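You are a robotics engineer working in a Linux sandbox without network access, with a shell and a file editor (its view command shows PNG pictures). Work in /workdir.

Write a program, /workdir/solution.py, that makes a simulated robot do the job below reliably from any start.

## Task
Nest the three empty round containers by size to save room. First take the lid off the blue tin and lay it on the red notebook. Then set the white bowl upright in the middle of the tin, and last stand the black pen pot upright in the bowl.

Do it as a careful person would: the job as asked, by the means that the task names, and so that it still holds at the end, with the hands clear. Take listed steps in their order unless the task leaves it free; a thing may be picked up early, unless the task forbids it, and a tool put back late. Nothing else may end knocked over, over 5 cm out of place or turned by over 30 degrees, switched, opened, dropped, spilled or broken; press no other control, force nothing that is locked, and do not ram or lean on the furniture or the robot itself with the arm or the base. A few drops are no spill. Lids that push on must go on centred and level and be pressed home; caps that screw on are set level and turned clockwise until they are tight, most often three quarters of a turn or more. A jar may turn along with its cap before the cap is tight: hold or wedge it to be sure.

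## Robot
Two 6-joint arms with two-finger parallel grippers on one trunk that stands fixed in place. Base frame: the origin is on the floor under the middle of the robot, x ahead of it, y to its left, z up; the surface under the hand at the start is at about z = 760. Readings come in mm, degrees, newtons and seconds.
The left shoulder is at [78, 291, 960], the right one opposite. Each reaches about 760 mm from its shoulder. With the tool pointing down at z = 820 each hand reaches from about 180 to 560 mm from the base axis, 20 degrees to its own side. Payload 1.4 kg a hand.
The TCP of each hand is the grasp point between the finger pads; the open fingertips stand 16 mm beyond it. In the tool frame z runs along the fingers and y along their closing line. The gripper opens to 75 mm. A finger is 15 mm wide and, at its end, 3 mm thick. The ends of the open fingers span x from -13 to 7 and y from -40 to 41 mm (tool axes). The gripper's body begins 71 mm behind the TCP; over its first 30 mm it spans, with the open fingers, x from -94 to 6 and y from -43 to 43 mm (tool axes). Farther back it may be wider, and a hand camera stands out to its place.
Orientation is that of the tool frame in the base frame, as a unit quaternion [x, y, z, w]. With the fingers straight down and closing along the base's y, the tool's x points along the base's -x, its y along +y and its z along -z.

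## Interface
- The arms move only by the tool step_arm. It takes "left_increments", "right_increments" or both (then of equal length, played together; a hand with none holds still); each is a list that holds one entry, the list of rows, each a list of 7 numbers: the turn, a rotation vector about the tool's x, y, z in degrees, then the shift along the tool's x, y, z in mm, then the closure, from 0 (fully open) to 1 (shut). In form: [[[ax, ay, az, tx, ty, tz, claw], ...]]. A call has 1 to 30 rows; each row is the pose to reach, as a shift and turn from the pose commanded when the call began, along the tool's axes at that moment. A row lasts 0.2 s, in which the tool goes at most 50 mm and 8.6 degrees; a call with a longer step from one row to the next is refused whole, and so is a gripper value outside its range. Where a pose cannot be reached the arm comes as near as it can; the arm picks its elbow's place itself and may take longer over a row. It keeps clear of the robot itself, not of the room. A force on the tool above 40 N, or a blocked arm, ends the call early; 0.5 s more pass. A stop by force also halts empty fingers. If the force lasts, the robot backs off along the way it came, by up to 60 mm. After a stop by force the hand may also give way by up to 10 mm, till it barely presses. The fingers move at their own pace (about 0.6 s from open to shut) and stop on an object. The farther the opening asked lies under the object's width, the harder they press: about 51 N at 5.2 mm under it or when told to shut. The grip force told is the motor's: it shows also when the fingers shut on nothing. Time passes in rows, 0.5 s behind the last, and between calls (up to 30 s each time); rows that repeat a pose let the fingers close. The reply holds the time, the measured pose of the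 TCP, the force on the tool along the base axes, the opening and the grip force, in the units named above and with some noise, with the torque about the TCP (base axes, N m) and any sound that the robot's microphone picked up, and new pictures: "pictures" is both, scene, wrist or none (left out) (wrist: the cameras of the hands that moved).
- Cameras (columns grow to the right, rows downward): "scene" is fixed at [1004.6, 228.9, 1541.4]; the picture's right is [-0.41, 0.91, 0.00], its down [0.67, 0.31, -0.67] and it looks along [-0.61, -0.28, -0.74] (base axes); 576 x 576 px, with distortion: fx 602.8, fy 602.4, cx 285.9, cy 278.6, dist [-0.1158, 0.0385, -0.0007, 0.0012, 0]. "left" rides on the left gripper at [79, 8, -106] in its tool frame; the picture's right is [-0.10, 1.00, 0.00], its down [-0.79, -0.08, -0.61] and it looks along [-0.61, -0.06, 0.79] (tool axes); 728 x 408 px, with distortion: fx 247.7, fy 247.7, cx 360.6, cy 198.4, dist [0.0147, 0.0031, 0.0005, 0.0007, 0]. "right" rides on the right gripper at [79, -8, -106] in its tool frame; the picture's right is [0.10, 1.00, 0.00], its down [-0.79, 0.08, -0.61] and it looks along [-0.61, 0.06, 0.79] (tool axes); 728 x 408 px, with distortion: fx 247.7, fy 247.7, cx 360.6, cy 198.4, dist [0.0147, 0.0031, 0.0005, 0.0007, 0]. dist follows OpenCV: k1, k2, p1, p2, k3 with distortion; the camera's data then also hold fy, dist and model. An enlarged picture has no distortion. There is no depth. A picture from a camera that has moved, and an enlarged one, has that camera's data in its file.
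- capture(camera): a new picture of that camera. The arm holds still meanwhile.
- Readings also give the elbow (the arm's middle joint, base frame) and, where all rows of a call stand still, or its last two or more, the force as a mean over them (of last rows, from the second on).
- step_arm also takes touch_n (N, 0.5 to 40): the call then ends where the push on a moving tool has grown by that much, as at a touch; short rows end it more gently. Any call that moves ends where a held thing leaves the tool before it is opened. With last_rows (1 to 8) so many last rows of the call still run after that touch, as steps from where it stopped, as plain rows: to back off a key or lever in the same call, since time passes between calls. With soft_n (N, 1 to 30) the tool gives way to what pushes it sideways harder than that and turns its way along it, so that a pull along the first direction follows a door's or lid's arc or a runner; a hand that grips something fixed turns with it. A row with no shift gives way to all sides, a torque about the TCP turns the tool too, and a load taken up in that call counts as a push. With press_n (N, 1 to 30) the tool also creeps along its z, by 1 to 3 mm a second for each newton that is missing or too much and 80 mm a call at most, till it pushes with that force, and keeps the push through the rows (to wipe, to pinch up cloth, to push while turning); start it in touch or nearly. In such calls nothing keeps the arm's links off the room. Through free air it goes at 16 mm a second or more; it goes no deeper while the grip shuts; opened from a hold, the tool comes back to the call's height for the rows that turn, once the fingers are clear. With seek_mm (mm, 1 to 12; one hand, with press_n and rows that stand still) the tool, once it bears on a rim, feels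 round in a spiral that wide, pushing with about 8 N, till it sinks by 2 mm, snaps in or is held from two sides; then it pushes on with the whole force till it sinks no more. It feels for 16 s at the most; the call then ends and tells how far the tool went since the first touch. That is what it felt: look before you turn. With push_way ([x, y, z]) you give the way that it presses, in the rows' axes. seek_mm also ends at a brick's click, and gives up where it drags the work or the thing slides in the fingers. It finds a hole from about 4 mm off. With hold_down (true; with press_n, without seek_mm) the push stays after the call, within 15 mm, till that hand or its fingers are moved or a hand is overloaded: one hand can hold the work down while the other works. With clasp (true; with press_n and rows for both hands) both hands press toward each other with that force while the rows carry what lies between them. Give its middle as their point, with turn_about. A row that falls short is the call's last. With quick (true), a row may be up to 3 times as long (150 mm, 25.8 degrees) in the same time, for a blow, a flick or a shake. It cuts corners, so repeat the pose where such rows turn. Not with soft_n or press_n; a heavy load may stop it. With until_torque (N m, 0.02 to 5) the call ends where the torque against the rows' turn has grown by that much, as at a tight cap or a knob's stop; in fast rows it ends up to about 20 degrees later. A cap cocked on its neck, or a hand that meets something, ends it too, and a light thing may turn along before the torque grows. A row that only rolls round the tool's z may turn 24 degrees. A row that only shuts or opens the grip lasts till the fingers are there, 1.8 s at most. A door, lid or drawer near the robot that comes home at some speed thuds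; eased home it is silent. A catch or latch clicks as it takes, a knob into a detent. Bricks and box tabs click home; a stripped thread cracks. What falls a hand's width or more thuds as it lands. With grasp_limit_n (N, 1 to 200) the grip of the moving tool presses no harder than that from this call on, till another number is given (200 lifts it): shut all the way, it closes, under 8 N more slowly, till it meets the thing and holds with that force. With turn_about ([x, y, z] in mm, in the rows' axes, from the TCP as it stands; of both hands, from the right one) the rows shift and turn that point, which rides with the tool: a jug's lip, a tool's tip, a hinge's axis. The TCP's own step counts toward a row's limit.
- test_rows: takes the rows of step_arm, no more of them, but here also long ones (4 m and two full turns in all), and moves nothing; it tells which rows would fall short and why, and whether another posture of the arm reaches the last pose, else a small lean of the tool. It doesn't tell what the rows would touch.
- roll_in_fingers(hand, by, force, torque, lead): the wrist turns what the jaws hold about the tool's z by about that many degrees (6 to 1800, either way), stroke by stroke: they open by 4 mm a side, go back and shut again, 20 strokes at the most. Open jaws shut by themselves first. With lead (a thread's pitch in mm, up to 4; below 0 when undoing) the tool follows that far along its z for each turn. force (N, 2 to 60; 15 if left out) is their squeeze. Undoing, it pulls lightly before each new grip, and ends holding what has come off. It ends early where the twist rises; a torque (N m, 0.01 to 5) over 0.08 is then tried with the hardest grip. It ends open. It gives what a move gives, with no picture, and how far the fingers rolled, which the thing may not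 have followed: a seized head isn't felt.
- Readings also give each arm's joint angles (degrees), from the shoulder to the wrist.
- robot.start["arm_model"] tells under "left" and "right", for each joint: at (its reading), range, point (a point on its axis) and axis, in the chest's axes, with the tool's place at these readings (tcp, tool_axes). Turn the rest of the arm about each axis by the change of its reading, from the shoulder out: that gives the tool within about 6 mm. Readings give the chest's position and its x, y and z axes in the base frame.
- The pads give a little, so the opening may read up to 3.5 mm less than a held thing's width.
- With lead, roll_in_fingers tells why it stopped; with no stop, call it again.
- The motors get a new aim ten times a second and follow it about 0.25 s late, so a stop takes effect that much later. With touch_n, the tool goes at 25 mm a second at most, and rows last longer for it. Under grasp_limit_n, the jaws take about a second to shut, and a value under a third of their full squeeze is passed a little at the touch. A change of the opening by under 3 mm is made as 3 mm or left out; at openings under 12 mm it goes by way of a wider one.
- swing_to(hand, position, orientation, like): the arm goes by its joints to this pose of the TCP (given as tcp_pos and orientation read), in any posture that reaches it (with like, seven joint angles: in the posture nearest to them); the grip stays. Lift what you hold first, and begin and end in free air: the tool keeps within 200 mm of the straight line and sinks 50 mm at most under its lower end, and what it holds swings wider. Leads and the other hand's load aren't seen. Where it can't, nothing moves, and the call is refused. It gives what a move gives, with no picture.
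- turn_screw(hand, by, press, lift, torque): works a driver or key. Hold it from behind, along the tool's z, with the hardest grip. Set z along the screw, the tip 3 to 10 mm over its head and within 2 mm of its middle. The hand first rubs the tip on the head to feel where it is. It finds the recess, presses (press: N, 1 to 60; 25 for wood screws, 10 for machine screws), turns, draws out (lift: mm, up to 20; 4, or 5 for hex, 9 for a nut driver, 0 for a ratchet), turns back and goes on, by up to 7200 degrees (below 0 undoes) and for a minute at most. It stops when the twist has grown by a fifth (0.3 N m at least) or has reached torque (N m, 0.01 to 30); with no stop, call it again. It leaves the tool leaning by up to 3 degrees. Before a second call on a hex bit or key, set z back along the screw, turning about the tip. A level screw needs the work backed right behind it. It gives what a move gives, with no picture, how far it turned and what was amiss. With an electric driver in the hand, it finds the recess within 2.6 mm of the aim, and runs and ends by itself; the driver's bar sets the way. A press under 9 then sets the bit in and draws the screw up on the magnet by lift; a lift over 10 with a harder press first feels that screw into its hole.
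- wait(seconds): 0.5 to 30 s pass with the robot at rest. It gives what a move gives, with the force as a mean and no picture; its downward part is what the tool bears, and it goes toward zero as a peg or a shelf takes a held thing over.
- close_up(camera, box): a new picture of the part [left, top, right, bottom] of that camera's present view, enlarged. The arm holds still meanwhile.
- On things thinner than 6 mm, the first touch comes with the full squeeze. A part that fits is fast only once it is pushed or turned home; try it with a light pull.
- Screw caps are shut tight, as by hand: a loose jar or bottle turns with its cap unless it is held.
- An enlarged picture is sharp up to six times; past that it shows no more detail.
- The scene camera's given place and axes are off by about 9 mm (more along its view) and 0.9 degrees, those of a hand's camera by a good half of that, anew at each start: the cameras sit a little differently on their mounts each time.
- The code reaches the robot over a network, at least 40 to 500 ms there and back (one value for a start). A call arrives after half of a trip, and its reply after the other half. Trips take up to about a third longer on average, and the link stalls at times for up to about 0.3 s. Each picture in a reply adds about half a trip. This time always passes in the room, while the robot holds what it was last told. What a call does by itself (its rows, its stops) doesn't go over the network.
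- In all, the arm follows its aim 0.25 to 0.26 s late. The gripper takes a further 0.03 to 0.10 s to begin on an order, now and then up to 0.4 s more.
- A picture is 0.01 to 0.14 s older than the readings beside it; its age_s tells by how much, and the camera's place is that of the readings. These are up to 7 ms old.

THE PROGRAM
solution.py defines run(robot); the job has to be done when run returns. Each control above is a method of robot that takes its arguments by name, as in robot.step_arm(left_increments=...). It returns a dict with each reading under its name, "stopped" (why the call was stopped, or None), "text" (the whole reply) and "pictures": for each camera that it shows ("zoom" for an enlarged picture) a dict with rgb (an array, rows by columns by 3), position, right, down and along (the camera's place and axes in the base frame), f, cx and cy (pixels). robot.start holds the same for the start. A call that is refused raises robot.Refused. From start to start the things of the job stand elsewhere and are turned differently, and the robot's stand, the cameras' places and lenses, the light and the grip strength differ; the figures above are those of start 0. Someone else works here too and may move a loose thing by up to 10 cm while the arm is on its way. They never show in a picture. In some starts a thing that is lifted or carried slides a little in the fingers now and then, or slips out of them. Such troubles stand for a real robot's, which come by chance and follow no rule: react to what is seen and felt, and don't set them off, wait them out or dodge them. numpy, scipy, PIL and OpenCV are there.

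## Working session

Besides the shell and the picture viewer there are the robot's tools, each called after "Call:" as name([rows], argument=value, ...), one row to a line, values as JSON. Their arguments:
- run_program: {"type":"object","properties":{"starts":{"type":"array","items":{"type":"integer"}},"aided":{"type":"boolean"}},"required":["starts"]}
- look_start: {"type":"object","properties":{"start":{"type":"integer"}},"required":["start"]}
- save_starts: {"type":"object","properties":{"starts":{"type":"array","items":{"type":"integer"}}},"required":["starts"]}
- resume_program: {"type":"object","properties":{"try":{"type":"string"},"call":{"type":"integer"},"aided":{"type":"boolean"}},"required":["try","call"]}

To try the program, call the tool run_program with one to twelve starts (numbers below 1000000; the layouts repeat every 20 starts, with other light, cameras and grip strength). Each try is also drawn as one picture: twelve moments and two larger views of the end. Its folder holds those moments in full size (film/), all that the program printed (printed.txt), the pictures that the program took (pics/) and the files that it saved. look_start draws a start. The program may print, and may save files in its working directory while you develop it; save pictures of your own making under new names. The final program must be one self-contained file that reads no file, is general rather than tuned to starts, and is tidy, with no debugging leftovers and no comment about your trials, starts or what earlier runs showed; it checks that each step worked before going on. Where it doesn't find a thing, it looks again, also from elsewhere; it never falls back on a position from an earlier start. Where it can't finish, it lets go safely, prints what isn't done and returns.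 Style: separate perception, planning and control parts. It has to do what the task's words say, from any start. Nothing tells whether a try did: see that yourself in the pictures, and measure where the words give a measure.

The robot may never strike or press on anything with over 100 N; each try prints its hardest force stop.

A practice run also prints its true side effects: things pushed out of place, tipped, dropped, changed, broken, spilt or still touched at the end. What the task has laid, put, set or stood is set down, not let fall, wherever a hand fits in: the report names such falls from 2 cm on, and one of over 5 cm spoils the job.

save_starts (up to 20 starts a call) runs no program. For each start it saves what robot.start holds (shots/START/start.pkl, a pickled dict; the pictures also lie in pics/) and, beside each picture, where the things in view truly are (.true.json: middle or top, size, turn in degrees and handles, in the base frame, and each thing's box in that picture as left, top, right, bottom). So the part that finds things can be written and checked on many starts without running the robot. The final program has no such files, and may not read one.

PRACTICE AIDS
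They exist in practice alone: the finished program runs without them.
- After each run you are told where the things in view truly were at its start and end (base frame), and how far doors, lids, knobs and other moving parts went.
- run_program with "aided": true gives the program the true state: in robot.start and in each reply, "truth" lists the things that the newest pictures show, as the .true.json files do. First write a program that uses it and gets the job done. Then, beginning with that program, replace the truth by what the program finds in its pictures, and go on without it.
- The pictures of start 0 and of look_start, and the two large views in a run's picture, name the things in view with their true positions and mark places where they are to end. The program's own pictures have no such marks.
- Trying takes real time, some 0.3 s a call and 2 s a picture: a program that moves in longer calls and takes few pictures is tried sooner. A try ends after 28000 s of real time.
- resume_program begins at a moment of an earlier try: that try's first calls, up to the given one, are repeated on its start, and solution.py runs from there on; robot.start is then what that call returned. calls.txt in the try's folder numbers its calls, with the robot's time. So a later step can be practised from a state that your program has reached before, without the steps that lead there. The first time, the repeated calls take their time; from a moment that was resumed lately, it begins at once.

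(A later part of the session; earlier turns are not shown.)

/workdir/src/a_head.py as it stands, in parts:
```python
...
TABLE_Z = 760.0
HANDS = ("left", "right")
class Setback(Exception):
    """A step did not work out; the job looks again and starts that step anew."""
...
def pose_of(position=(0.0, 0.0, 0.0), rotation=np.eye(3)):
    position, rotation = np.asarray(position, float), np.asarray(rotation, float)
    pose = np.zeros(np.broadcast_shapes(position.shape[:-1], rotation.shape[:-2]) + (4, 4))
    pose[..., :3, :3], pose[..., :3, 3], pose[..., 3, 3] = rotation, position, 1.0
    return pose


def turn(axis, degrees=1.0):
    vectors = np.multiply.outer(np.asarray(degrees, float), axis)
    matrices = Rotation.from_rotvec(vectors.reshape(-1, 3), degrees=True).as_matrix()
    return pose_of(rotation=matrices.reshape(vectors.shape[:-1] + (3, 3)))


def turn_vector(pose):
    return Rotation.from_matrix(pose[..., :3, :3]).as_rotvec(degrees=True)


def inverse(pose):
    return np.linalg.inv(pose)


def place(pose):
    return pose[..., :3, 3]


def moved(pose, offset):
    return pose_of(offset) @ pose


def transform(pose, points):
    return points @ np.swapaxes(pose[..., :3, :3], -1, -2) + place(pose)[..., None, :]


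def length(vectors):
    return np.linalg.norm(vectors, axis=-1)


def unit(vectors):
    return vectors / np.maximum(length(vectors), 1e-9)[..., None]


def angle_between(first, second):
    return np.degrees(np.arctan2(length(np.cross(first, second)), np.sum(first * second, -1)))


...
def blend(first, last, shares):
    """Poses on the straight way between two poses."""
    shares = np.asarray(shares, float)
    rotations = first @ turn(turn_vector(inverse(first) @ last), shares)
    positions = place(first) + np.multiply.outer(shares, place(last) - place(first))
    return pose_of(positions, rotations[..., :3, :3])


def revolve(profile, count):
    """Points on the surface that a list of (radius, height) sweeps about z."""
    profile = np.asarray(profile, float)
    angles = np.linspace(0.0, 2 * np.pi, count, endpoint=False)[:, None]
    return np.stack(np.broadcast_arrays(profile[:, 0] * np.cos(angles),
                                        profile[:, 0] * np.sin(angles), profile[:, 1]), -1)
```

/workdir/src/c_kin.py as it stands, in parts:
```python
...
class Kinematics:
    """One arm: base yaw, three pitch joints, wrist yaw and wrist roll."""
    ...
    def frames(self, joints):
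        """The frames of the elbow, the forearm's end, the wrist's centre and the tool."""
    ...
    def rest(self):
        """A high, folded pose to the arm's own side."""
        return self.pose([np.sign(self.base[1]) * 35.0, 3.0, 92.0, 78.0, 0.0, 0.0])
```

```bash
cd /workdir; cat > src/d_plan.py <<'E'

FINGER_OUTLINE = np.array([(7.0, -70.0), (7.0, 16.0), (-6.0, 16.0), (-50.0, -36.0)])
FINGER_BALLS = np.array([(x, side * y, z, radius) for side in (-1, 1) for x, y, z, radius in (
    (0, 18, 9, 9), (-8, 20, -14, 16), (-14, 26, -45, 22), (-45, 26, -52, 20), (-76, 28, -67, 19))], float)
BODY_BALLS = np.array([(-17, -22, -82, 26), (-17, 22, -82, 26), (-71, -22, -82, 26), (-71, 22, -82, 26),
                       (-44, 0, -115, 38), (-44, 0, -160, 40),
                       (10, 0, -122, 12), (35, 0, -121, 12), (60, 0, -120, 14), (86, 0, -115, 24)], float)
TOOL_BALLS = np.vstack([FINGER_BALLS, BODY_BALLS])
FINGERS_DOWN = turn(Y, 180.0)


def carried_balls(thing, hold):
    """Small balls, in the tool frame, over the surface of a held thing."""
    points = transform(hold, revolve(thing.outline, 20).reshape(-1, 3))
    return np.c_[points, np.full(len(points), 3.0)]


def arm_balls(kinematics, tool):
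    """Balls, in the base frame, that cover an arm from its elbow to its fingertips."""
    elbow, forearm, wrist, _ = kinematics.frames(kinematics.joints(tool))
    links = [place(elbow) + share * (place(forearm) - place(elbow)) for share in np.linspace(0, 1, 7)]
    links += [place(wrist), place(wrist) + 55.0 * wrist[..., :3, 2]]
    centres = np.concatenate([transform(tool, TOOL_BALLS[:, :3]), np.stack(links, -2)], -2)
    return centres, np.r_[TOOL_BALLS[:, 3], np.full(len(links), 45.0)]


class Obstacles:
    """The table, the robot's own stand and the things, each as a footprint with a top."""

    PLATE_FRONT, PLATE_SIDE, PLATE_TOP = 186.0, 432.0, 877.0
    COLUMNS = [(60.0, y, 55.0, 1400.0) for y in (-300.0, 0.0, 300.0)]

    def __init__(self, poses):
        discs = list(self.COLUMNS)
        for thing, pose in poses.items():
            points = transform(pose, revolve(thing.outline, 16).reshape(-1, 3))
            middle = (points[:, :2].min(0) + points[:, :2].max(0)) / 2
            discs.append((*middle, length(points[:, :2] - middle).max(), points[:, 2].max()))
        self.discs = np.array(discs)
        self.tops = np.r_[self.discs[:, 3], self.PLATE_TOP, TABLE_Z]

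    def _gaps(self, points):
        discs = np.maximum(length(points[..., None, :2] - self.discs[:, :2]) - self.discs[:, 2], 0.0)
        plate = np.hypot(np.maximum(points[..., 0] - self.PLATE_FRONT, 0.0),
                         np.maximum(np.abs(points[..., 1]) - self.PLATE_SIDE, 0.0))[..., None]
        return np.concatenate([discs, plate, np.zeros_like(plate)], -1)

    def clearance(self, tools, balls):
        points = transform(tools, balls[:, :3])
        above = np.maximum(points[..., 2:] - self.tops, 0.0)
        return (np.hypot(self._gaps(points), above) - balls[:, 3:]).min((-1, -2))

    def lift(self, tools, balls, margin):
        """How far each tool pose has to rise for the balls to pass with that margin."""
        points = transform(tools, balls[:, :3])
        room = (balls[:, 3:] + margin) ** 2 - self._gaps(points) ** 2
        rise = self.tops + np.sqrt(np.maximum(room, 0.0)) - points[..., 2:]
        return np.where(room > 0, rise, 0.0).max((-1, -2)).clip(0.0)


@dataclass(frozen=True)
class Pinch:
    """Where a thing is taken: its wall or knob goes between the finger pads."""
    radius: float
    height: float
    flare: float
    depth: float
    flat_depth: float
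    opening: float
    release: float
    widths: tuple
    tilts: tuple

    def tool(self, side, tilt):
        """The tool's pose in the thing's frame; tilt leans it about the closing line."""
        leaning = turn(Y, -tilt) @ FINGERS_DOWN
        steps = np.linspace(0, 1, 100)[:, None, None]
        edge = (FINGER_OUTLINE[:-1] + steps * np.diff(FINGER_OUTLINE, axis=0)).reshape(-1, 2)
        ahead, _, up = transform(leaning, np.insert(edge, 1, 0.0, axis=1)).T
        depth = self.depth + (self.flat_depth - self.depth) * (tilt / 70.0) ** 2
        level = up.min() + depth
        span = ahead[up <= level]
        return (pose_of((0.0, side * self.radius, self.height)) @ turn(X, -side * self.flare)
                @ pose_of((-(span.min() + span.max()) / 2, 0.0, -level)) @ leaning)


PINCHES = {
    LID: Pinch(0.0, 29.0, 0.0, 10.5, 10.5, opening=50.0, release=42.0, widths=(15.0, 24.0),
               tilts=(0, 8, 15, 22, 30, 40, 50, 60)),
    BOWL: Pinch(73.0, 68.0, 18.0, 18.0, 16.0, opening=45.0, release=20.0, widths=(1.5, 14.0),
                tilts=(-20, -10, 0, 10, 20, 30, 37, 44, 51, 58, 65)),
    POT: Pinch(38.5, 98.0, 0.0, 22.0, 13.0, opening=40.0, release=24.0, widths=(0.8, 14.0),
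               tilts=(-30, -15, 0, 10, 20, 30, 35, 40, 45, 50, 55, 60, 64, 68, 72, 76)),
}


@dataclass(frozen=True)
class Grasp:
    hand: str
    tool: np.ndarray
    cost: float


def standing_off(tool, up, back):
    return moved(tool, up * Z - back * tool[..., :3, 2])


class Planner:
    """Chooses hands, grasps and ways from the poses of the things."""

    HEADINGS = turn(Z, np.arange(0.0, 360.0, 7.5))
    LOOK = (60.0, 70.0)
    MARGIN = 22.0

    def __init__(self, start):
        self.arms = {hand: Kinematics(hand, start) for hand in HANDS}
        self.eye = np.asarray(start["pictures"]["scene"]["position"], float)

    def _strain(self, hand, tools, others, everything):
        """The cost of working at these tool poses; infinite where it can't be done."""
        arm = self.arms[hand]
        stations = np.stack([tools, standing_off(tools, 45.0, 10.0), standing_off(tools, *self.LOOK)])
        slack = arm.slack(stations).min(0)
        clear = np.minimum(others.clearance(tools, FINGER_BALLS), everything.clearance(tools, BODY_BALLS))
        joints = arm.joints(tools)
        cost = (6.0 * np.exp(-slack / 6.0) + 6.0 * np.exp(-clear / 10.0)
                + (joints[..., 4] / 70.0) ** 2 + 0.3 * (joints[..., 5] / 100.0) ** 2)
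        return np.where((slack > 0.5) & (clear > 3.0), cost, np.inf)

    def _hidden(self, hand, tools, points):
        """The share of the points that the arm would hide from the scene camera."""
        centres, radii = arm_balls(self.arms[hand], tools)
        rays = unit(points - self.eye)
        offsets = centres - self.eye
        along = offsets @ rays.T
        blocked = np.sum(offsets ** 2, -1)[..., None] - along ** 2 < radii[:, None] ** 2
        return blocked.any(-2).mean(-1)

    def _setting_down(self, hand, thing, tool, goal, poses, carrier):
        """The thing's poses at the goal, one for each heading, and their costs."""
        spots = goal @ self.HEADINGS
        everything = {other: pose for other, pose in poses.items() if other is not thing}
        others = {other: pose for other, pose in everything.items() if other not in carrier}
        cost = self._strain(hand, spots @ tool, Obstacles(others), Obstacles(everything))
        rim = transform(goal, revolve([max(thing.outline)], 16)[:, 0])
        return spots, cost + 3.0 * self._hidden(hand, spots @ tool, rim) ** 2

    def grasps(self, thing, poses, goal, carrier=()):
        """Grasps that also serve for setting the thing down at the goal, the best first."""
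        pinch, found = PINCHES[thing], []
        others = Obstacles({other: pose for other, pose in poses.items()
                            if other is not thing and length(place(pose) - place(poses[thing])) > 45.0})
        everything = Obstacles(poses)
        for hand, arm in self.arms.items():
            for side in (-1, 1) if pinch.radius else (1,):
                for tilt in pinch.tilts:
                    tool = pinch.tool(side, tilt)
                    picks = poses[thing] @ self.HEADINGS @ tool
                    picking = self._strain(hand, picks, others, everything)
                    if not np.isfinite(picking).any():
                        continue
                    spots, setting = self._setting_down(hand, thing, tool, goal, poses, carrier)
                    travel = arm.joints(picks)[:, None, 3:] - arm.joints(spots @ tool)[None, :, 3:]
                    cost = picking + (setting + (length(travel) / 100.0) ** 2).min(1)
                    best = int(np.argmin(cost))
                    if np.isfinite(cost[best]):
                        found.append(Grasp(hand, self.HEADINGS[best] @ tool, cost[best] + (tilt / 30.0) ** 2))
        return sorted(found, key=lambda grasp: grasp.cost)

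    def route(self, hand, first, last, poses, load=None):
        """Tool poses from first to last, as high as it takes to pass over what is in the way."""
        arm, obstacles = self.arms[hand], Obstacles(poses)
        balls = TOOL_BALLS if load is None else np.vstack([TOOL_BALLS, load])
        shares = np.linspace(0.0, 1.0, 41)
        straight = blend(first, last, shares)
        across = unit(np.cross(Z, place(last) - place(first)))
        arch = np.sin(np.pi * shares)[:, None] * across
        ways = [(moved(straight, bow * arch), abs(bow) / 5.0) for bow in (0, -50, 50, -100, 100)]
        start, end = arm.joints(first), arm.joints(last)
        ways.append((arm.pose(start + shares[:, None] * (end - start)), -10.0 if load is None else 60.0))
        least = min(arm.slack(first), arm.slack(last), 1.0) - 1.0
        best, best_cost = None, np.inf
        for way, cost in ways:
            lift = obstacles.lift(way, balls, self.MARGIN)
            run = np.r_[0.0, np.cumsum(np.maximum(length(np.diff(place(way), axis=0)), 2.0))]
            lift = (lift - 0.8 * np.maximum(np.abs(run[:, None] - run) - 15.0, 0.0)).max(1).clip(0.0)
            way = np.concatenate([first[None], moved(way, lift[:, None] * Z)])
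            jump = np.abs(np.diff(arm.joints(way[1:]), axis=0)).max()
            if arm.slack(way).min() >= least and jump < 25.0 and lift.max() < 250.0 and cost + lift.mean() < best_cost:
                best, best_cost = way, cost + lift.mean()
        return best

E
cat > src/e_ctrl.py <<'E'

# ======================================================================================
# Control
# ======================================================================================

class Arm:
    """Moves one arm along poses, making up for the sag and the friction of its soft joints."""

    FRICTION = 0.8 * np.array([0.2, 0.65, 0.55, 0.4, 0.42, 0.4])
    FULL_OPENING = 75.0
    ROWS = 28

    def __init__(self, robot, kinematics):
        self.robot, self.kinematics, self.hand = robot, kinematics, kinematics.hand
        self._read(robot.start)
        self.aim = self.pose
        self.opening = self.width
        self.way = np.zeros(6)
        self.sag = np.zeros(6)

    def _read(self, reply):
        self.reply = reply
        self.pose = pose_of(reply[f"{self.hand}_tcp_pos"],
                            Rotation.from_quat(reply[f"{self.hand}_orientation"]).as_matrix())
        self.width = float(reply[f"{self.hand}_gripper_width"])

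    def _send(self, aims, **options):
        steps = inverse(self.aim) @ np.asarray(aims)
        closure = float(np.clip(1.0 - self.opening / self.FULL_OPENING, 0.0, 1.0))
        rows = np.c_[turn_vector(steps), place(steps), np.full(len(steps), closure)].tolist()
        try:
            self._read(self.robot.step_arm(**{f"{self.hand}_increments": [rows]}, **options))
        except self.robot.Refused as refusal:
            raise Setback(f"a move of the {self.hand} arm was refused: {refusal}") from refusal
        self.aim = aims[-1]
        astray = length(place(self.pose) - place(self.aim)) > 45.0
        if self.reply["stopped"] or astray:
            reason = self.reply["stopped"] or "it fell short"
            self._take_up_again()
            raise Setback(f"the {self.hand} arm stopped: {reason}")

    def _take_up_again(self):
        """After a stop the commanded pose is unknown: command the pose that was read."""
        self.aim, self.way = self.pose, np.zeros(6)
        try:
            self._read(self.robot.swing_to(
                hand=self.hand, position=place(self.aim).tolist(),
                orientation=Rotation.from_matrix(self.aim[:3, :3]).as_quat().tolist(),
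                like=list(self.reply[f"{self.hand}_joint angles"])))
        except self.robot.Refused:
            pass

    def _play(self, poses, learn):
        joints = self.kinematics.joints(np.concatenate([self.pose[None], poses]))
        aims = []
        for pose, before, after in zip(poses, joints[:-1], joints[1:]):
            self.way = np.clip(self.way + (after - before) / 0.12, -1.0, 1.0)
            aims.append(self.kinematics.pose(after + self.sag + self.way * self.FRICTION))
        self._send(self._paced(aims + aims[-1:]))
        if learn:
            self.sag = np.clip(self.sag + joints[-1] - self.kinematics.joints(self.pose), -4.0, 4.0)

    def _paced(self, aims):
        """The same aims, with more between them where a step would be too long for one row."""
        paced, before = [], self.aim
        for aim in aims:
            step = inverse(before) @ aim
            count = int(max(length(place(step)) / 46.0, length(turn_vector(step)) / 8.0)) + 1
            paced += list(blend(before, aim, np.arange(1, count + 1) / count))
            before = aim
        return paced

    def follow(self, poses, speed=30.0, learn=True):
        """Go through the poses, easing in and out; speed is the longest step of a row."""
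        poses = np.concatenate([self.pose[None], np.reshape(poses, (-1, 4, 4))])
        steps = inverse(poses[:-1]) @ poses[1:]
        effort = np.maximum(length(place(steps)), 5.5 * length(turn_vector(steps))) / speed
        run = np.r_[0.0, np.cumsum(effort + 1e-6)]
        calls = int(run[-1] * np.pi / 2 / (self.ROWS - 4)) + 1
        rows = int(run[-1] * np.pi / 2 / calls) + 2
        eased = (1 - np.cos(np.pi * np.arange(1, rows + 1) / rows)) / 2
        for call in range(calls):
            at = np.interp((call + eased) / calls * run[-1], run, np.arange(len(run)))
            index = np.minimum(at.astype(int), len(steps) - 1)
            self._play(np.array([blend(poses[i], poses[i + 1], share) for i, share in zip(index, at - index)]), learn)

    def settle(self, pose, speed=10.0, within=1.0):
        """Go to the pose and correct what the readings say is still missing."""
        for _ in range(5):
            self.follow(pose, speed)
            miss = inverse(pose) @ self.pose
            if length(place(miss)) < within and length(turn_vector(miss)) < 0.6 * within:
                break

    def set_fingers(self, opening, **options):
        self.opening = opening
        self._send([self.aim] * 4, **options)

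E
cat > dev/things0.py <<'E'
@dataclass(frozen=True)
class Thing:
    name: str
    outline: tuple
LID=Thing('lid',((81,0),(81,15),(10,34)))
TIN=Thing('notions tin',((78,0),(78,50)))
BOWL=Thing('button bowl',((35,0),(55,20),(75,68)))
POT=Thing('pen pot',((40,0),(40,50),(40,98)))
E
cat > dev/t3.py <<'E'
import pickle,json,time
exec(''.join(open(f).read() for f in ('src/a_head.py','dev/things0.py','src/c_kin.py','src/d_plan.py')))
np.set_printoptions(precision=0, suppress=True, linewidth=160)
for s in range(20):
    d=pickle.load(open(f'shots/{s}/start.pkl','rb'));P=Planner(d)
    t={o['name']:o for o in json.load(open(f'shots/{s}/pics/000_scene.true.json'))['things'] if 'foot_top_z' in o}
    poses={k:pose_of(t[k.name]['centre'][:2]+[t[k.name]['foot_top_z'][0]]) for k in (LID,TIN,BOWL,POT)}
    nb=np.array(t['notebook']['centre'][:2]+[773.])
    t0=time.time();print(s)
    for k,goal,car in ((LID,pose_of(nb),()),(BOWL,poses[TIN],(TIN,)),(POT,moved(poses[TIN],9*Z),(TIN,BOWL))):
        g=P.grasps(k,poses,goal,car)
        if not g: print('   none',k.name);poses[k]=goal;continue
        g=g[0];A=P.arms[g.hand];pick=poses[k]@g.tool
        spots,c=P._setting_down(g.hand,k,g.tool,goal,poses,car)
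        c=c+(length(A.joints(spots@g.tool)[:,3:]-A.joints(pick)[3:])/100)**2
        dst=spots[np.argmin(c)]@g.tool
        r0=P.route(g.hand,A.rest(),standing_off(pick,*P.LOOK),poses)
        r=P.route(g.hand,pick,dst,{a:b for a,b in poses.items() if a is not k},carried_balls(k,inverse(g.tool)))
        print(f'   {k.name:12s}{g.hand:6s} cost {g.cost:.1f} lean {angle_between(pick[:3,2],-Z):.0f}',A.joints(pick),A.joints(dst),'reach',r0 is not None,'carry',None if r is None else (place(r)[1::8,2]-place(pick)[2]))
        poses[k]=goal
print(time.time()-t0)
E
python3 dev/t3.py
```

```text
0
   lid         left   cost 1.1 lean 22 [-39.  54.  60.  44.  -2.   6.] [-64.  47.  79.  34.  -7.  17.] reach True carry [ 40.  40.  40.  57.  90. 106.]
   button bowl left   cost 0.6 lean 21 [-20.  49.  72.  38.   2.  57.] [-50.  41.  85.  34.   7.  43.] reach True carry [25. 25. 57. 75. 75. 75.]
   pen pot     right  cost 5.6 lean 64 [16. 71. 42.  3. -8.  4.] [ 22.  27. 123. -32.  20. -10.] reach True carry [25. 32. 74. 93. 93. 93.]
1
   lid         right  cost 1.0 lean 22 [25. 45. 77. 37. -1.  2.] [ -5.  10. 136.  12.  -4.  10.] reach True carry [ 40.  40.  40.  38.  -1. -11.]
   button bowl left   cost 0.6 lean 21 [  5.   9. 134.  17.  -7. -43.] [-33.  51.  68.  40.  -2. -58.] reach True carry [25. 25. 27. 74. 75. 75.]
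   pen pot     left   cost 4.5 lean 60 [-26.  68.  45.   7. -10.   6.] [-44.  42.  94. -16.  -1.   0.] reach True carry [32. 68. 93. 93. 93. 93.]
2
   lid         right  cost 1.4 lean 22 [ 26.  47.  73.  39.   7. -18.] [ -1.   6. 141.  18.  16. -44.] reach True carry [ 40.  40.  40.  38.   0. -11.]
   button bowl left   cost 2.6 lean 47 [-13.  66.  48.  20.  13. -37.] [-33.  40.  98.  -4.   5. -30.] reach True carry [25. 25. 54. 75. 75. 75.]
   pen pot     right  cost 3.9 lean 55 [ 13.  63.  51.  14.  20. -15.] [ 29.  25. 118. -18.   7.  -5.] reach True carry [25. 62. 92. 93. 93. 93.]
3
   lid         right  cost 1.0 lean 15 [ 29.  29. 101.  36.  -7.  29.] [ -8.   2. 144.  26. -13.  59.] reach True carry [40. 40. 40. 40. 72. 96.]
   button bowl left   cost 0.5 lean 21 [-26.  42.  85.  33.   4.  52.] [-59.  37.  93.  30.   2.  56.] reach True carry [25. 25. 39. 75. 75. 75.]
   pen pot     right  cost 2.0 lean 40 [12. 56. 56. 28.  7. -8.] [ 34.   9. 130.   2.   2.  -3.] reach True carry [25. 25. 67. 93. 93. 93.]
4
   lid         right  cost 1.1 lean 22 [32. 43. 80. 35.  2. -5.] [  2.  16. 128.  15.   7. -19.] reach True carry [ 40.  40.  40.  40.  19. -11.]
   button bowl left   cost 0.8 lean 27 [-16.  57.  57.  40.  -5.  53.] [-48.  36.  96.  22.  -1.  45.] reach True carry [25. 25. 40. 75. 75. 75.]
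   pen pot     right  cost 2.1 lean 40 [13. 59. 51. 30.  6. -7.] [ 35.  27. 104.   9.   6.  -8.] reach True carry [25. 42. 84. 93. 93. 93.]
5
   lid         right  cost 1.2 lean 15 [ 29.  30. 101.  37.  -9.  36.] [ -1.   3. 143.  28. -14.  66.] reach True carry [40. 40. 40. 40. 72. 92.]
   button bowl left   cost 0.5 lean 21 [-29.  36.  95.  30.   8.  41.] [-61.  43.  83.  36.   8.  39.] reach True carry [25. 25. 47. 75. 75. 75.]
   pen pot     right  cost 2.1 lean 40 [17. 55. 58. 27. -6.  7.] [ 26.   8. 130.   2.  -7.   8.] reach True carry [25. 52. 89. 93. 93. 93.]
6
   lid         right  cost 1.6 lean 22 [34. 44. 78. 38. -9. 24.] [ -3.   0. 146.  26. -21.  70.] reach True carry [ 40.  40.  40.  10.  62. 100.]
   button bowl left   cost 0.5 lean 21 [-17.  49.  71.  39.   3.  53.] [-49.  39.  90.  31.   4.  51.] reach True carry [25. 25. 44. 75. 75. 75.]
   pen pot     right  cost 3.8 lean 55 [14. 66. 46. 13. -5.  4.] [ 29.  23. 121. -19.  -6.   4.] reach True carry [25. 39. 81. 93. 93. 93.]
7
   lid         right  cost 1.1 lean 15 [25. 42. 80. 43. -4. 17.] [ -5.   7. 138.  23. -10.  39.] reach True carry [ 40.  40.  40.  39.  10. -11.]
   button bowl right  cost 2.3 lean 41 [ 23.  64.  48.  32. -20.  53.] [ 16.  18. 130.  -8.  -6.  35.] reach True carry [25. 38. 72. 75. 75. 75.]
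   pen pot     right  cost 3.1 lean 50 [ 2. 60. 54. 16. -7.  6.] [ 21.  18. 125. -12.  -5.   4.] reach True carry [25. 25. 67. 93. 93. 93.]
8
   lid         right  cost 1.2 lean 15 [31. 39. 86. 41. -6. 23.] [ -2.   1. 145.  28. -14.  65.] reach True carry [ 40.  40.  40.  38.  73. 100.]
   button bowl left   cost 0.6 lean 21 [-26.  50.  70.  40.   4.  51.] [-55.  40.  88.  33.   6.  45.] reach True carry [25. 25. 57. 75. 75. 75.]
   pen pot     right  cost 1.2 lean 30 [11. 52. 61. 37. -2.  3.] [ 25.  25. 104.  22.   2.  -4.] reach True carry [56. 86. 93. 94. 94. 94.]
9
   lid         right  cost 1.0 lean 22 [13. 38. 89. 32.  3. -9.] [-22.  53.  66.  39.   5. -13.] reach True carry [ 40.  40.  40.  37. -10. -11.]
   button bowl right  cost 0.4 lean 21 [33. 39. 90. 32.  7. 43.] [  1.  28. 107.  25.   8.  41.] reach True carry [25. 25. 58. 75. 75. 75.]
   pen pot     left   cost 3.2 lean 50 [-24.  58.  59.  14.  -5.   4.] [-49.  62.  48.  20.  -9.   7.] reach True carry None
10
   lid         right  cost 1.1 lean 15 [ 29.  29. 101.  36.  -7.  29.] [-25.   1. 146.  24. -11.  49.] reach True carry [ 40.  40.  40.  54.  99. 106.]
   button bowl left   cost 0.5 lean 21 [-24.  34.  98.  28.   6.  46.] [-60.  40.  88.  32.   5.  47.] reach True carry [25. 25. 33. 75. 75. 75.]
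   pen pot     right  cost 1.8 lean 35 [15. 58. 51. 37. -9. 12.] [ 25.  11. 125.  10.  -6.   8.] reach True carry [25. 53. 89. 93. 93. 93.]
11
   lid         right  cost 0.9 lean 15 [31. 38. 87. 40. -0.  1.] [  9.  13. 131.  20.  -0.   2.] reach True carry [41. 41. 41. 41. 39. 22.]
   button bowl left   cost 0.5 lean 21 [-22.  39.  90.  32.   7.  41.] [-55.  40.  88.  33.   6.  45.] reach True carry [25. 25. 39. 75. 75. 75.]
   pen pot     right  cost 2.6 lean 45 [12. 61. 51. 24.  8. -8.] [ 37.  17. 122.  -4.  -5.   5.] reach True carry [25. 25. 66. 93. 93. 93.]
12
   lid         right  cost 1.2 lean 15 [31. 39. 86. 41. -6. 23.] [  3.   4. 142.  27. -13.  62.] reach True carry [ 40.  40.  40.  39.  13. -11.]
   button bowl left   cost 0.7 lean 21 [-22.  54.  63.  43.   2. -68.] [-37.  36.  95.  29.  -0. -61.] reach True carry [39. 65. 75. 75. 75. 75.]
   pen pot     right  cost 3.5 lean 50 [11. 66. 43. 22.  9. -7.] [ 38.  16. 127. -13.  -6.   5.] reach True carry [25. 25. 54. 93. 93. 93.]
13
   lid         right  cost 0.9 lean 15 [25. 42. 81. 42. -1.  2.] [ -4.  15. 129.  21.  -1.   3.] reach True carry [ 40.  40.  40.  40.  26. -11.]
   button bowl left   cost 1.9 lean 41 [-29.  62.  53.  26. -11.  41.] [-53.  42.  90.   7.   0.  28.] reach True carry [25. 30. 68. 75. 75. 75.]
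   pen pot     right  cost 1.3 lean 30 [ 8. 54. 56. 40. -4.  7.] [ 21.  27. 101.  23.  -3.   5.] reach True carry [69. 91. 94. 94. 94. 94.]
14
   lid         right  cost 0.9 lean 15 [31. 38. 87. 40. -0.  1.] [ -2.  15. 129.  21.   1.  -2.] reach True carry [ 40.  40.  40.  40.  23. -11.]
   button bowl left   cost 0.5 lean 21 [-24.  29. 106.  26.   8.  39.] [-55.  40.  88.  33.   6.  45.] reach True carry [25. 25. 46. 75. 75. 75.]
   pen pot     right  cost 1.2 lean 30 [11. 50. 64. 36.  2. -3.] [ 35.  23. 106.  21.   5.  -9.] reach True carry [25. 51. 89. 93. 93. 93.]
15
   lid         right  cost 1.0 lean 15 [31. 39. 86. 41. -4. 15.] [-12.   7. 138.  23. -10.  40.] reach True carry [ 40.  40.  40.  34. -10. -11.]
   button bowl left   cost 0.5 lean 21 [-26.  30. 105.  27.   9.  37.] [-56.  43.  82.  36.   9.  37.] reach True carry [25. 25. 52. 75. 75. 75.]
   pen pot     right  cost 1.6 lean 35 [ 4. 55. 56. 34. -3.  4.] [ 26.  21. 112.  13.  -2.   3.] reach True carry [25. 40. 81. 93. 93. 93.]
16
   lid         right  cost 1.3 lean 15 [23. 33. 96. 38. -7. 29.] [ -5.   0. 146.  27. -13.  62.] reach True carry [ 40.  40.  40.  50.  84. 103.]
   button bowl left   cost 2.4 lean 41 [-28.  67.  42.  33. -16.  48.] [-55.  40.  94.   6.  -8.  38.] reach True carry [25. 25. 44. 75. 75. 75.]
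   pen pot     right  cost 1.1 lean 20 [-3. 47. 68. 46. -4. 12.] [ 18.  24. 103.  34.  -3.  10.] reach True carry [45. 77. 93. 94. 94. 94.]
17
   lid         right  cost 0.9 lean 15 [31. 38. 87. 40. -2.  8.] [  1.  15. 129.  22.  -4.  15.] reach True carry [ 40.  40.  40.  40.  30. -11.]
   button bowl left   cost 2.1 lean 41 [-24.  64.  48.  29. -13.  45.] [-52.  31. 109.  -1.  -5.  35.] reach True carry [25. 25. 43. 75. 75. 75.]
   pen pot     right  cost 1.3 lean 30 [12. 53. 58. 39.  5. -9.] [ 36.  24. 105.  21.   1.  -2.] reach True carry [25. 53. 89. 93. 93. 93.]
18
   lid         right  cost 1.1 lean 15 [25. 42. 80. 43. -4. 17.] [-12.   4. 142.  24. -11.  47.] reach True carry [ 40.  40.  40.  36. -10. -11.]
   button bowl left   cost 1.4 lean 35 [-29.  62.  51.  33.  -6.  42.] [-54.  46.  80.  19.   4.  27.] reach True carry [25. 28. 66. 75. 75. 75.]
   pen pot     right  cost 5.3 lean 64 [10. 70. 44.  2. 12. -6.] [ 26.  18. 138. -40.  10.  -5.] reach True carry [25. 25. 55. 93. 93. 93.]
19
   lid         left   cost 1.0 lean 22 [ -6.  16. 122.  20.  -0.   1.] [-50.  47.  79.  33.  -1.   2.] reach True carry [ 40.  40.  40.  16. -10. -11.]
   button bowl left   cost 0.4 lean 21 [ 12.  16. 125.  22.  11.  30.] [-26.  11. 132.  20.  11.  30.] reach True carry [25. 41. 73. 75. 75. 75.]
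   pen pot     left   cost 1.5 lean 30 [14. 55. 55. 41. -7. 12.] [-11.   6. 129.  16.  -6.  10.] reach True carry [25. 25. 62. 93. 93. 93.]
0.2574009895324707
```

```bash
cd /workdir; cat > dev/ex3.py <<'E'
import pickle
LOG=[]
def truth(r): return {o['name']:o for o in r['truth'] if 'foot_top_z' in o}
def proj(pic,P):
    d=np.asarray(P,float)-pic['position']
    z=d@pic['along'];x=d@pic['right']/z;y=d@pic['down']/z
    k=pic.get('dist');r2=x*x+y*y;s=1+k[0]*r2+k[1]*r2*r2
    return np.array([pic['f']*x*s+pic['cx'],pic['fy']*y*s+pic['cy']])
def zoom(robot,P,half,tag):
    pic=robot.start['pictures']['scene']
    u=proj(pic,P);h=half*pic['f']/np.linalg.norm(P-pic['position'])
    box=[max(0,u[0]-h),max(0,u[1]-h),min(575,u[0]+h),min(575,u[1]+h)]
    r=robot.close_up(camera='scene',box=[int(b) for b in box]);LOG.append((tag,r));return r
def run(robot):
    try: work(robot)
    finally: pickle.dump(LOG,open('log.pkl','wb'))
def work(robot):
    LOG.append(('start',robot.start))
    t=truth(robot.start);P=Planner(robot.start)
    arms={h:Arm(robot,P.arms[h]) for h in HANDS}
    poses={k:pose_of(t[k.name]['centre'][:2]+[t[k.name]['foot_top_z'][0]]) for k in (LID,TIN,BOWL,POT)}
    for k,h in ((LID,120),(BOWL,110),(POT,90)): zoom(robot,np.array(t[k.name]['centre']),h,'z '+k.name)
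    for a in arms.values(): a.follow(P.route(a.hand,a.pose,a.kinematics.rest(),poses))
    nb=np.array(t['notebook']['centre'][:2]+[773.])
    for k,goal,car in ((LID,pose_of(nb),()),(BOWL,poses[TIN],(TIN,)),(POT,moved(poses[TIN],9*Z),(TIN,BOWL))):
        g=P.grasps(k,poses,goal,car)[0];a=arms[g.hand];pick=poses[k]@g.tool
        a.opening=PINCHES[k].opening
        a.follow(P.route(g.hand,a.pose,standing_off(pick,*P.LOOK),poses))
        for off in (P.LOOK,(42,10)):
            a.settle(standing_off(pick,*off))
            r=robot.capture(camera=g.hand);r['hand']=g.hand;r['grasp']=g.tool;LOG.append(('w '+k.name,r))
            tt=truth(r)
            if k.name in tt and length(np.array(tt[k.name]['centre'])-t[k.name]['centre'])>3:
                print('MOVED',k.name,t[k.name]['centre'],tt[k.name]['centre'],off);break
        r=robot.close_up(camera=g.hand,box=[240,110,480,245]);r['hand']=g.hand;LOG.append(('tips '+k.name,r))
        a.follow(standing_off(pick,*P.LOOK))
        a.follow(P.route(g.hand,a.pose,a.kinematics.rest(),poses))
E
cat src/a_head.py dev/things0.py src/c_kin.py src/d_plan.py src/e_ctrl.py dev/ex3.py > solution.py
```

```text
(no output)
```

Call:
run_program(starts=[0,1,2,4,5,7,10,11,14,18,19], aided=true)

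```text
start 0: the program crashed; ended at 39 s after 19 calls; force stops 0; side effects: none; picture: runs/004_start0/film.png
truly, at the start (base frame, mm): notions tin middle [476.0, -37.0, 785.0], turned -135.0 degrees; notebook middle [269.0, -152.0, 766.0], turned 132.0 degrees; button bowl middle [635.0, 177.0, 794.0], turned 34.0 degrees; pen pot middle [745.0, -80.0, 809.0], turned -43.0 degrees; button bowl top [635.0, 177.0, 768.0], turned 34.0 degrees; clear ruler middle [322.0, -596.0, 762.0], turned 121.0 degrees; pattern paper middle [393.0, -646.0, 760.0], its own corners [[226.0, -368.0, 762.0], [199.0, -902.0, 761.0], [557.0, -923.0, 768.0], [582.0, -389.0, 764.0]], 100% lying open; lid middle [476.0, -37.0, 813.0], turned -135.0 degrees
truly, at the end (base frame, mm): notions tin middle [476.0, -37.0, 785.0], turned -135.0 degrees; notebook middle [269.0, -152.0, 766.0], turned 132.0 degrees; button bowl middle [635.0, 177.0, 794.0], turned 34.0 degrees; pen pot middle [745.0, -80.0, 809.0], turned -43.0 degrees; button bowl top [635.0, 177.0, 768.0], turned 34.0 degrees; clear ruler middle [322.0, -596.0, 762.0], turned 121.0 degrees; pattern paper middle [393.0, -646.0, 760.0], its own corners [[226.0, -368.0, 762.0], [199.0, -902.0, 761.0], [557.0, -923.0, 768.0], [582.0, -389.0, 764.0]], 100% lying open
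Traceback (most recent call last):
  File "solution.py", line 469, in run
    try: work(robot)
         ~~~~^^^^^^^
  File "solution.py", line 480, in work
    g=P.grasps(k,poses,goal,car)[0];a=arms[g.hand];pick=poses[k]@g.tool
      ~~~~~~~~~~~~~~~~~~~~~~~~~~^^^
IndexError: list index out of range

start 1: the program crashed; ended at 33 s after 17 calls; force stops 0; side effects: none; picture: runs/004_start1/film.png
truly, at the start (base frame, mm): notions tin middle [513.0, -90.0, 785.0], turned -90.0 degrees; notebook middle [364.0, -330.0, 766.0], turned -32.0 degrees; button bowl middle [423.0, 229.0, 794.0], turned 8.0 degrees; pen pot middle [700.0, 4.0, 809.0], turned -5.0 degrees; button bowl top [423.0, 229.0, 768.0], turned 8.0 degrees; lid middle [513.0, -90.0, 813.0], turned -90.0 degrees
truly, at the end (base frame, mm): notions tin middle [513.0, -90.0, 785.0], turned -90.0 degrees; notebook middle [364.0, -330.0, 766.0], turned -32.0 degrees; button bowl middle [423.0, 229.0, 794.0], turned 8.0 degrees; pen pot middle [700.0, 4.0, 809.0], turned -5.0 degrees; button bowl top [423.0, 229.0, 768.0], turned 8.0 degrees
Traceback (most recent call last):
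  File "solution.py", line 469, in run
    try: work(robot)
         ~~~~^^^^^^^
  File "solution.py", line 480, in work
    g=P.grasps(k,poses,goal,car)[0];a=arms[g.hand];pick=poses[k]@g.tool
      ~~~~~~~~~~~~~~~~~~~~~~~~~~^^^
IndexError: list index out of range

start 2: the program crashed; ended at 39 s after 23 calls; force stops 0; side effects: none; picture: runs/004_start2/film.png
truly, at the start (base frame, mm): notions tin middle [511.0, -73.0, 785.0], turned -135.0 degrees; notebook middle [329.0, -288.0, 767.0], turned -165.0 degrees; button bowl middle [733.0, 98.0, 794.0], turned -101.0 degrees; pen pot middle [721.0, -136.0, 809.0], turned -144.0 degrees; button bowl top [733.0, 98.0, 768.0], turned -101.0 degrees; clear ruler middle [357.0, -632.0, 762.0], turned 122.0 degrees; lid middle [511.0, -73.0, 813.0], turned -135.0 degrees; pattern paper middle [429.0, -681.0, 760.0], its own corners [[261.0, -404.0, 761.0], [234.0, -938.0, 761.0], [593.0, -959.0, 768.0], [617.0, -425.0, 764.0]], 100% lying open
truly, at the end (base frame, mm): notions tin middle [511.0, -73.0, 785.0], turned -135.0 degrees; notebook middle [329.0, -288.0, 767.0], turned -165.0 degrees; button bowl middle [733.0, 98.0, 794.0], turned -101.0 degrees; pen pot middle [721.0, -136.0, 809.0], turned -144.0 degrees; button bowl top [733.0, 98.0, 768.0], turned -101.0 degrees; clear ruler middle [357.0, -632.0, 762.0], turned 122.0 degrees; pattern paper middle [429.0, -681.0, 760.0], its own corners [[261.0, -404.0, 761.0], [234.0, -938.0, 761.0], [593.0, -959.0, 768.0], [617.0, -425.0, 764.0]], 100% lying open
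Traceback (most recent call last):
  File "solution.py", line 469, in run
    try: work(robot)
         ~~~~^^^^^^^
  File "solution.py", line 480, in work
    g=P.grasps(k,poses,goal,car)[0];a=arms[g.hand];pick=poses[k]@g.tool
      ~~~~~~~~~~~~~~~~~~~~~~~~~~^^^
IndexError: list index out of range

start 4: the program crashed; ended at 46 s after 20 calls; force stops 0; side effects: none; picture: runs/004_start4/film.png
truly, at the start (base frame, mm): notions tin middle [476.0, -37.0, 785.0], turned -135.0 degrees; notebook middle [395.0, -277.0, 767.0], turned -15.0 degrees; button bowl middle [686.0, 182.0, 794.0], turned -158.0 degrees; pen pot middle [674.0, -183.0, 809.0], turned 138.0 degrees; button bowl top [686.0, 182.0, 768.0], turned -158.0 degrees; clear ruler middle [321.0, -596.0, 762.0], turned 121.0 degrees; lid middle [476.0, -37.0, 813.0], turned -135.0 degrees; pattern paper middle [393.0, -646.0, 760.0], its own corners [[226.0, -368.0, 762.0], [199.0, -902.0, 761.0], [557.0, -923.0, 768.0], [582.0, -389.0, 764.0]], 100% lying open
truly, at the end (base frame, mm): notions tin middle [476.0, -37.0, 785.0], turned -135.0 degrees; notebook middle [395.0, -277.0, 767.0], turned -15.0 degrees; button bowl middle [686.0, 182.0, 794.0], turned -158.0 degrees; pen pot middle [674.0, -183.0, 809.0], turned 138.0 degrees; button bowl top [686.0, 182.0, 768.0], turned -158.0 degrees; clear ruler middle [321.0, -596.0, 762.0], turned 121.0 degrees; pattern paper middle [393.0, -646.0, 760.0], its own corners [[226.0, -368.0, 762.0], [199.0, -902.0, 761.0], [557.0, -923.0, 768.0], [582.0, -389.0, 764.0]], 100% lying open
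Traceback (most recent call last):
  File "solution.py", line 469, in run
    try: work(robot)
         ~~~~^^^^^^^
  File "solution.py", line 480, in work
    g=P.grasps(k,poses,goal,car)[0];a=arms[g.hand];pick=poses[k]@g.tool
      ~~~~~~~~~~~~~~~~~~~~~~~~~~^^^
IndexError: list index out of range

start 5: the program crashed; ended at 39 s after 20 calls; force stops 0; side effects: none; picture: runs/004_start5/film.png
truly, at the start (base frame, mm): notions tin middle [405.0, -108.0, 785.0], turned -135.0 degrees; notebook middle [289.0, -308.0, 766.0], turned -111.0 degrees; button bowl middle [542.0, 150.0, 794.0], turned -103.0 degrees; pen pot middle [640.0, -100.0, 809.0], turned 27.0 degrees; button bowl top [542.0, 150.0, 768.0], turned -103.0 degrees; clear ruler middle [251.0, -667.0, 762.0], turned 121.0 degrees; lid middle [405.0, -108.0, 813.0], turned -135.0 degrees; pattern paper middle [323.0, -717.0, 760.0], its own corners [[155.0, -439.0, 762.0], [128.0, -973.0, 761.0], [487.0, -994.0, 768.0], [511.0, -460.0, 764.0]], 100% lying open
truly, at the end (base frame, mm): notions tin middle [405.0, -108.0, 785.0], turned -135.0 degrees; notebook middle [289.0, -308.0, 766.0], turned -111.0 degrees; button bowl middle [542.0, 150.0, 794.0], turned -103.0 degrees; pen pot middle [640.0, -100.0, 809.0], turned 27.0 degrees; button bowl top [542.0, 150.0, 768.0], turned -103.0 degrees; clear ruler middle [251.0, -667.0, 762.0], turned 121.0 degrees; pattern paper middle [323.0, -717.0, 760.0], its own corners [[155.0, -439.0, 762.0], [128.0, -973.0, 761.0], [487.0, -994.0, 768.0], [511.0, -460.0, 764.0]], 100% lying open; lid middle [405.0, -108.0, 813.0], turned -135.0 degrees
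Traceback (most recent call last):
  File "solution.py", line 469, in run
    try: work(robot)
         ~~~~^^^^^^^
  File "solution.py", line 480, in work
    g=P.grasps(k,poses,goal,car)[0];a=arms[g.hand];pick=poses[k]@g.tool
      ~~~~~~~~~~~~~~~~~~~~~~~~~~^^^
IndexError: list index out of range

start 7: the program crashed; ended at 48 s after 21 calls; force stops 0; side effects: none; picture: runs/004_start7/film.png
truly, at the start (base frame, mm): notions tin middle [476.0, -108.0, 785.0], turned -135.0 degrees; notebook middle [318.0, -326.0, 767.0], turned -35.0 degrees; button bowl middle [687.0, -11.0, 794.0], turned 48.0 degrees; pen pot middle [718.0, -257.0, 809.0], turned -51.0 degrees; button bowl top [687.0, -11.0, 768.0], turned 48.0 degrees; lid middle [476.0, -108.0, 813.0], turned -135.0 degrees
truly, at the end (base frame, mm): notions tin middle [476.0, -108.0, 785.0], turned -135.0 degrees; notebook middle [318.0, -326.0, 767.0], turned -35.0 degrees; button bowl middle [687.0, -11.0, 794.0], turned 48.0 degrees; pen pot middle [718.0, -257.0, 809.0], turned -51.0 degrees; button bowl top [687.0, -11.0, 768.0], turned 48.0 degrees; clear ruler middle [322.0, -667.0, 762.0], turned 121.0 degrees; pattern paper middle [393.0, -717.0, 760.0], its own corners [[226.0, -439.0, 762.0], [199.0, -973.0, 761.0], [557.0, -994.0, 768.0], [582.0, -460.0, 764.0]], 100% lying open
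Traceback (most recent call last):
  File "solution.py", line 469, in run
    try: work(robot)
         ~~~~^^^^^^^
  File "solution.py", line 480, in work
    g=P.grasps(k,poses,goal,car)[0];a=arms[g.hand];pick=poses[k]@g.tool
      ~~~~~~~~~~~~~~~~~~~~~~~~~~^^^
IndexError: list index out of range

start 10: the program crashed; ended at 36 s after 20 calls; force stops 0; side effects: none; picture: runs/004_start10/film.png
truly, at the start (base frame, mm): notions tin middle [405.0, -108.0, 785.0], turned -135.0 degrees; notebook middle [262.0, -398.0, 767.0], turned 33.0 degrees; button bowl middle [549.0, 185.0, 794.0], turned 10.0 degrees; pen pot middle [640.0, -122.0, 809.0], turned 170.0 degrees; button bowl top [549.0, 185.0, 768.0], turned 10.0 degrees; lid middle [405.0, -108.0, 813.0], turned -135.0 degrees
truly, at the end (base frame, mm): notions tin middle [405.0, -108.0, 785.0], turned -135.0 degrees; notebook middle [262.0, -398.0, 767.0], turned 33.0 degrees; button bowl middle [549.0, 185.0, 794.0], turned 10.0 degrees; pen pot middle [640.0, -122.0, 809.0], turned 170.0 degrees; button bowl top [549.0, 185.0, 768.0], turned 10.0 degrees; clear ruler middle [251.0, -667.0, 762.0], turned 121.0 degrees; pattern paper middle [323.0, -717.0, 760.0], its own corners [[155.0, -439.0, 762.0], [128.0, -973.0, 761.0], [487.0, -994.0, 768.0], [511.0, -460.0, 764.0]], 100% lying open; lid middle [405.0, -108.0, 813.0], turned -135.0 degrees
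Traceback (most recent call last):
  File "solution.py", line 469, in run
    try: work(robot)
         ~~~~^^^^^^^
  File "solution.py", line 480, in work
    g=P.grasps(k,poses,goal,car)[0];a=arms[g.hand];pick=poses[k]@g.tool
      ~~~~~~~~~~~~~~~~~~~~~~~~~~^^^
IndexError: list index out of range

start 11: the program crashed; ended at 36 s after 21 calls; force stops 0; side effects: none; picture: runs/004_start11/film.png
truly, at the start (base frame, mm): notions tin middle [440.0, -73.0, 785.0], turned -135.0 degrees; notebook middle [351.0, -252.0, 766.0], turned -131.0 degrees; button bowl middle [571.0, 210.0, 794.0], turned -127.0 degrees; pen pot middle [697.0, -190.0, 809.0], turned 28.0 degrees; button bowl top [571.0, 210.0, 768.0], turned -127.0 degrees; clear ruler middle [286.0, -632.0, 762.0], turned 121.0 degrees; lid middle [440.0, -73.0, 813.0], turned -135.0 degrees; pattern paper middle [358.0, -681.0, 760.0], its own corners [[191.0, -404.0, 762.0], [164.0, -938.0, 761.0], [522.0, -959.0, 768.0], [546.0, -425.0, 764.0]], 100% lying open
truly, at the end (base frame, mm): notions tin middle [440.0, -73.0, 785.0], turned -135.0 degrees; notebook middle [351.0, -252.0, 766.0], turned -131.0 degrees; button bowl middle [571.0, 210.0, 794.0], turned -127.0 degrees; pen pot middle [697.0, -190.0, 809.0], turned 28.0 degrees; button bowl top [571.0, 210.0, 768.0], turned -127.0 degrees; clear ruler middle [286.0, -632.0, 762.0], turned 121.0 degrees; pattern paper middle [358.0, -681.0, 760.0], its own corners [[191.0, -404.0, 762.0], [164.0, -938.0, 761.0], [522.0, -959.0, 768.0], [546.0, -425.0, 764.0]], 100% lying open
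Traceback (most recent call last):
  File "solution.py", line 469, in run
    try: work(robot)
         ~~~~^^^^^^^
  File "solution.py", line 480, in work
    g=P.grasps(k,poses,goal,car)[0];a=arms[g.hand];pick=poses[k]@g.tool
      ~~~~~~~~~~~~~~~~~~~~~~~~~~^^^
IndexError: list index out of range

start 14: the program crashed; ended at 41 s after 19 calls; force stops 0; side effects: none; picture: runs/004_start14/film.png
truly, at the start (base frame, mm): notions tin middle [440.0, -73.0, 785.0], turned -135.0 degrees; notebook middle [363.0, -311.0, 767.0], turned -135.0 degrees; button bowl middle [518.0, 214.0, 794.0], turned 97.0 degrees; pen pot middle [614.0, -226.0, 809.0], turned -166.0 degrees; button bowl top [518.0, 214.0, 768.0], turned 97.0 degrees; clear ruler middle [286.0, -632.0, 762.0], turned 121.0 degrees; lid middle [440.0, -73.0, 813.0], turned -135.0 degrees; pattern paper middle [358.0, -681.0, 760.0], its own corners [[191.0, -404.0, 762.0], [164.0, -938.0, 761.0], [522.0, -959.0, 768.0], [546.0, -425.0, 764.0]], 100% lying open
truly, at the end (base frame, mm): notions tin middle [440.0, -73.0, 785.0], turned -135.0 degrees; notebook middle [363.0, -311.0, 767.0], turned -135.0 degrees; button bowl middle [518.0, 214.0, 794.0], turned 97.0 degrees; pen pot middle [614.0, -226.0, 809.0], turned -166.0 degrees; button bowl top [518.0, 214.0, 768.0], turned 97.0 degrees; clear ruler middle [286.0, -632.0, 762.0], turned 121.0 degrees; pattern paper middle [358.0, -681.0, 760.0], its own corners [[191.0, -404.0, 762.0], [164.0, -938.0, 761.0], [522.0, -959.0, 768.0], [546.0, -425.0, 764.0]], 100% lying open
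Traceback (most recent call last):
  File "solution.py", line 469, in run
    try: work(robot)
         ~~~~^^^^^^^
  File "solution.py", line 480, in work
    g=P.grasps(k,poses,goal,car)[0];a=arms[g.hand];pick=poses[k]@g.tool
      ~~~~~~~~~~~~~~~~~~~~~~~~~~^^^
IndexError: list index out of range

start 18: the program crashed; ended at 34 s after 18 calls; force stops 0; side effects: none; picture: runs/004_start18/film.png
truly, at the start (base frame, mm): notions tin middle [476.0, -108.0, 785.0], turned -135.0 degrees; notebook middle [297.0, -355.0, 766.0], turned 92.0 degrees; button bowl middle [670.0, 43.0, 794.0], turned -144.0 degrees; pen pot middle [769.0, -188.0, 809.0], turned -1.0 degrees; button bowl top [670.0, 43.0, 768.0], turned -144.0 degrees; lid middle [476.0, -108.0, 813.0], turned -135.0 degrees
truly, at the end (base frame, mm): notions tin middle [476.0, -108.0, 785.0], turned -135.0 degrees; notebook middle [297.0, -355.0, 766.0], turned 92.0 degrees; button bowl middle [670.0, 43.0, 794.0], turned -144.0 degrees; pen pot middle [769.0, -188.0, 809.0], turned -1.0 degrees; button bowl top [670.0, 43.0, 768.0], turned -144.0 degrees; clear ruler middle [322.0, -667.0, 762.0], turned 121.0 degrees; pattern paper middle [393.0, -717.0, 760.0], its own corners [[226.0, -439.0, 762.0], [199.0, -973.0, 761.0], [557.0, -994.0, 768.0], [582.0, -460.0, 764.0]], 100% lying open; lid middle [476.0, -108.0, 813.0], turned -135.0 degrees
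Traceback (most recent call last):
  File "solution.py", line 469, in run
    try: work(robot)
         ~~~~^^^^^^^
  File "solution.py", line 480, in work
    g=P.grasps(k,poses,goal,car)[0];a=arms[g.hand];pick=poses[k]@g.tool
      ~~~~~~~~~~~~~~~~~~~~~~~~~~^^^
IndexError: list index out of range

start 19: the program crashed; ended at 23 s after 14 calls; force stops 0; side effects: none; picture: runs/004_start19/film.png
truly, at the start (base frame, mm): notions tin middle [413.0, 260.0, 785.0], turned -90.0 degrees; notebook middle [378.0, -85.0, 766.0], turned -36.0 degrees; button bowl middle [393.0, 489.0, 794.0], turned 50.0 degrees; pen pot middle [615.0, 468.0, 809.0], turned 67.0 degrees; button bowl top [393.0, 489.0, 768.0], turned 50.0 degrees; lid middle [413.0, 260.0, 813.0], turned -90.0 degrees; clear ruler middle [699.0, -244.0, 762.0], turned 166.0 degrees; marker cap middle [507.0, -611.0, 769.0], turned -55.0 degrees; pattern paper middle [785.0, -229.0, 760.0], its own corners [[470.0, -151.0, 762.0], [829.0, -547.0, 761.0], [1097.0, -309.0, 768.0], [736.0, 86.0, 764.0]], 100% lying open
truly, at the end (base frame, mm): notions tin middle [413.0, 260.0, 785.0], turned -90.0 degrees; notebook middle [378.0, -85.0, 766.0], turned -36.0 degrees; button bowl middle [393.0, 489.0, 794.0], turned 50.0 degrees; pen pot middle [615.0, 468.0, 809.0], turned 67.0 degrees; button bowl top [393.0, 489.0, 768.0], turned 50.0 degrees; lid middle [413.0, 260.0, 813.0], turned -90.0 degrees; marker cap middle [507.0, -611.0, 769.0], turned -55.0 degrees; pattern weight middle [485.0, -755.0, 777.0], turned -90.0 degrees
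Traceback (most recent call last):
  File "solution.py", line 469, in run
    try: work(robot)
         ~~~~^^^^^^^
  File "solution.py", line 480, in work
    g=P.grasps(k,poses,goal,car)[0];a=arms[g.hand];pick=poses[k]@g.tool
      ~~~~~~~~~~~~~~~~~~~~~~~~~~^^^
IndexError: list index out of range
```

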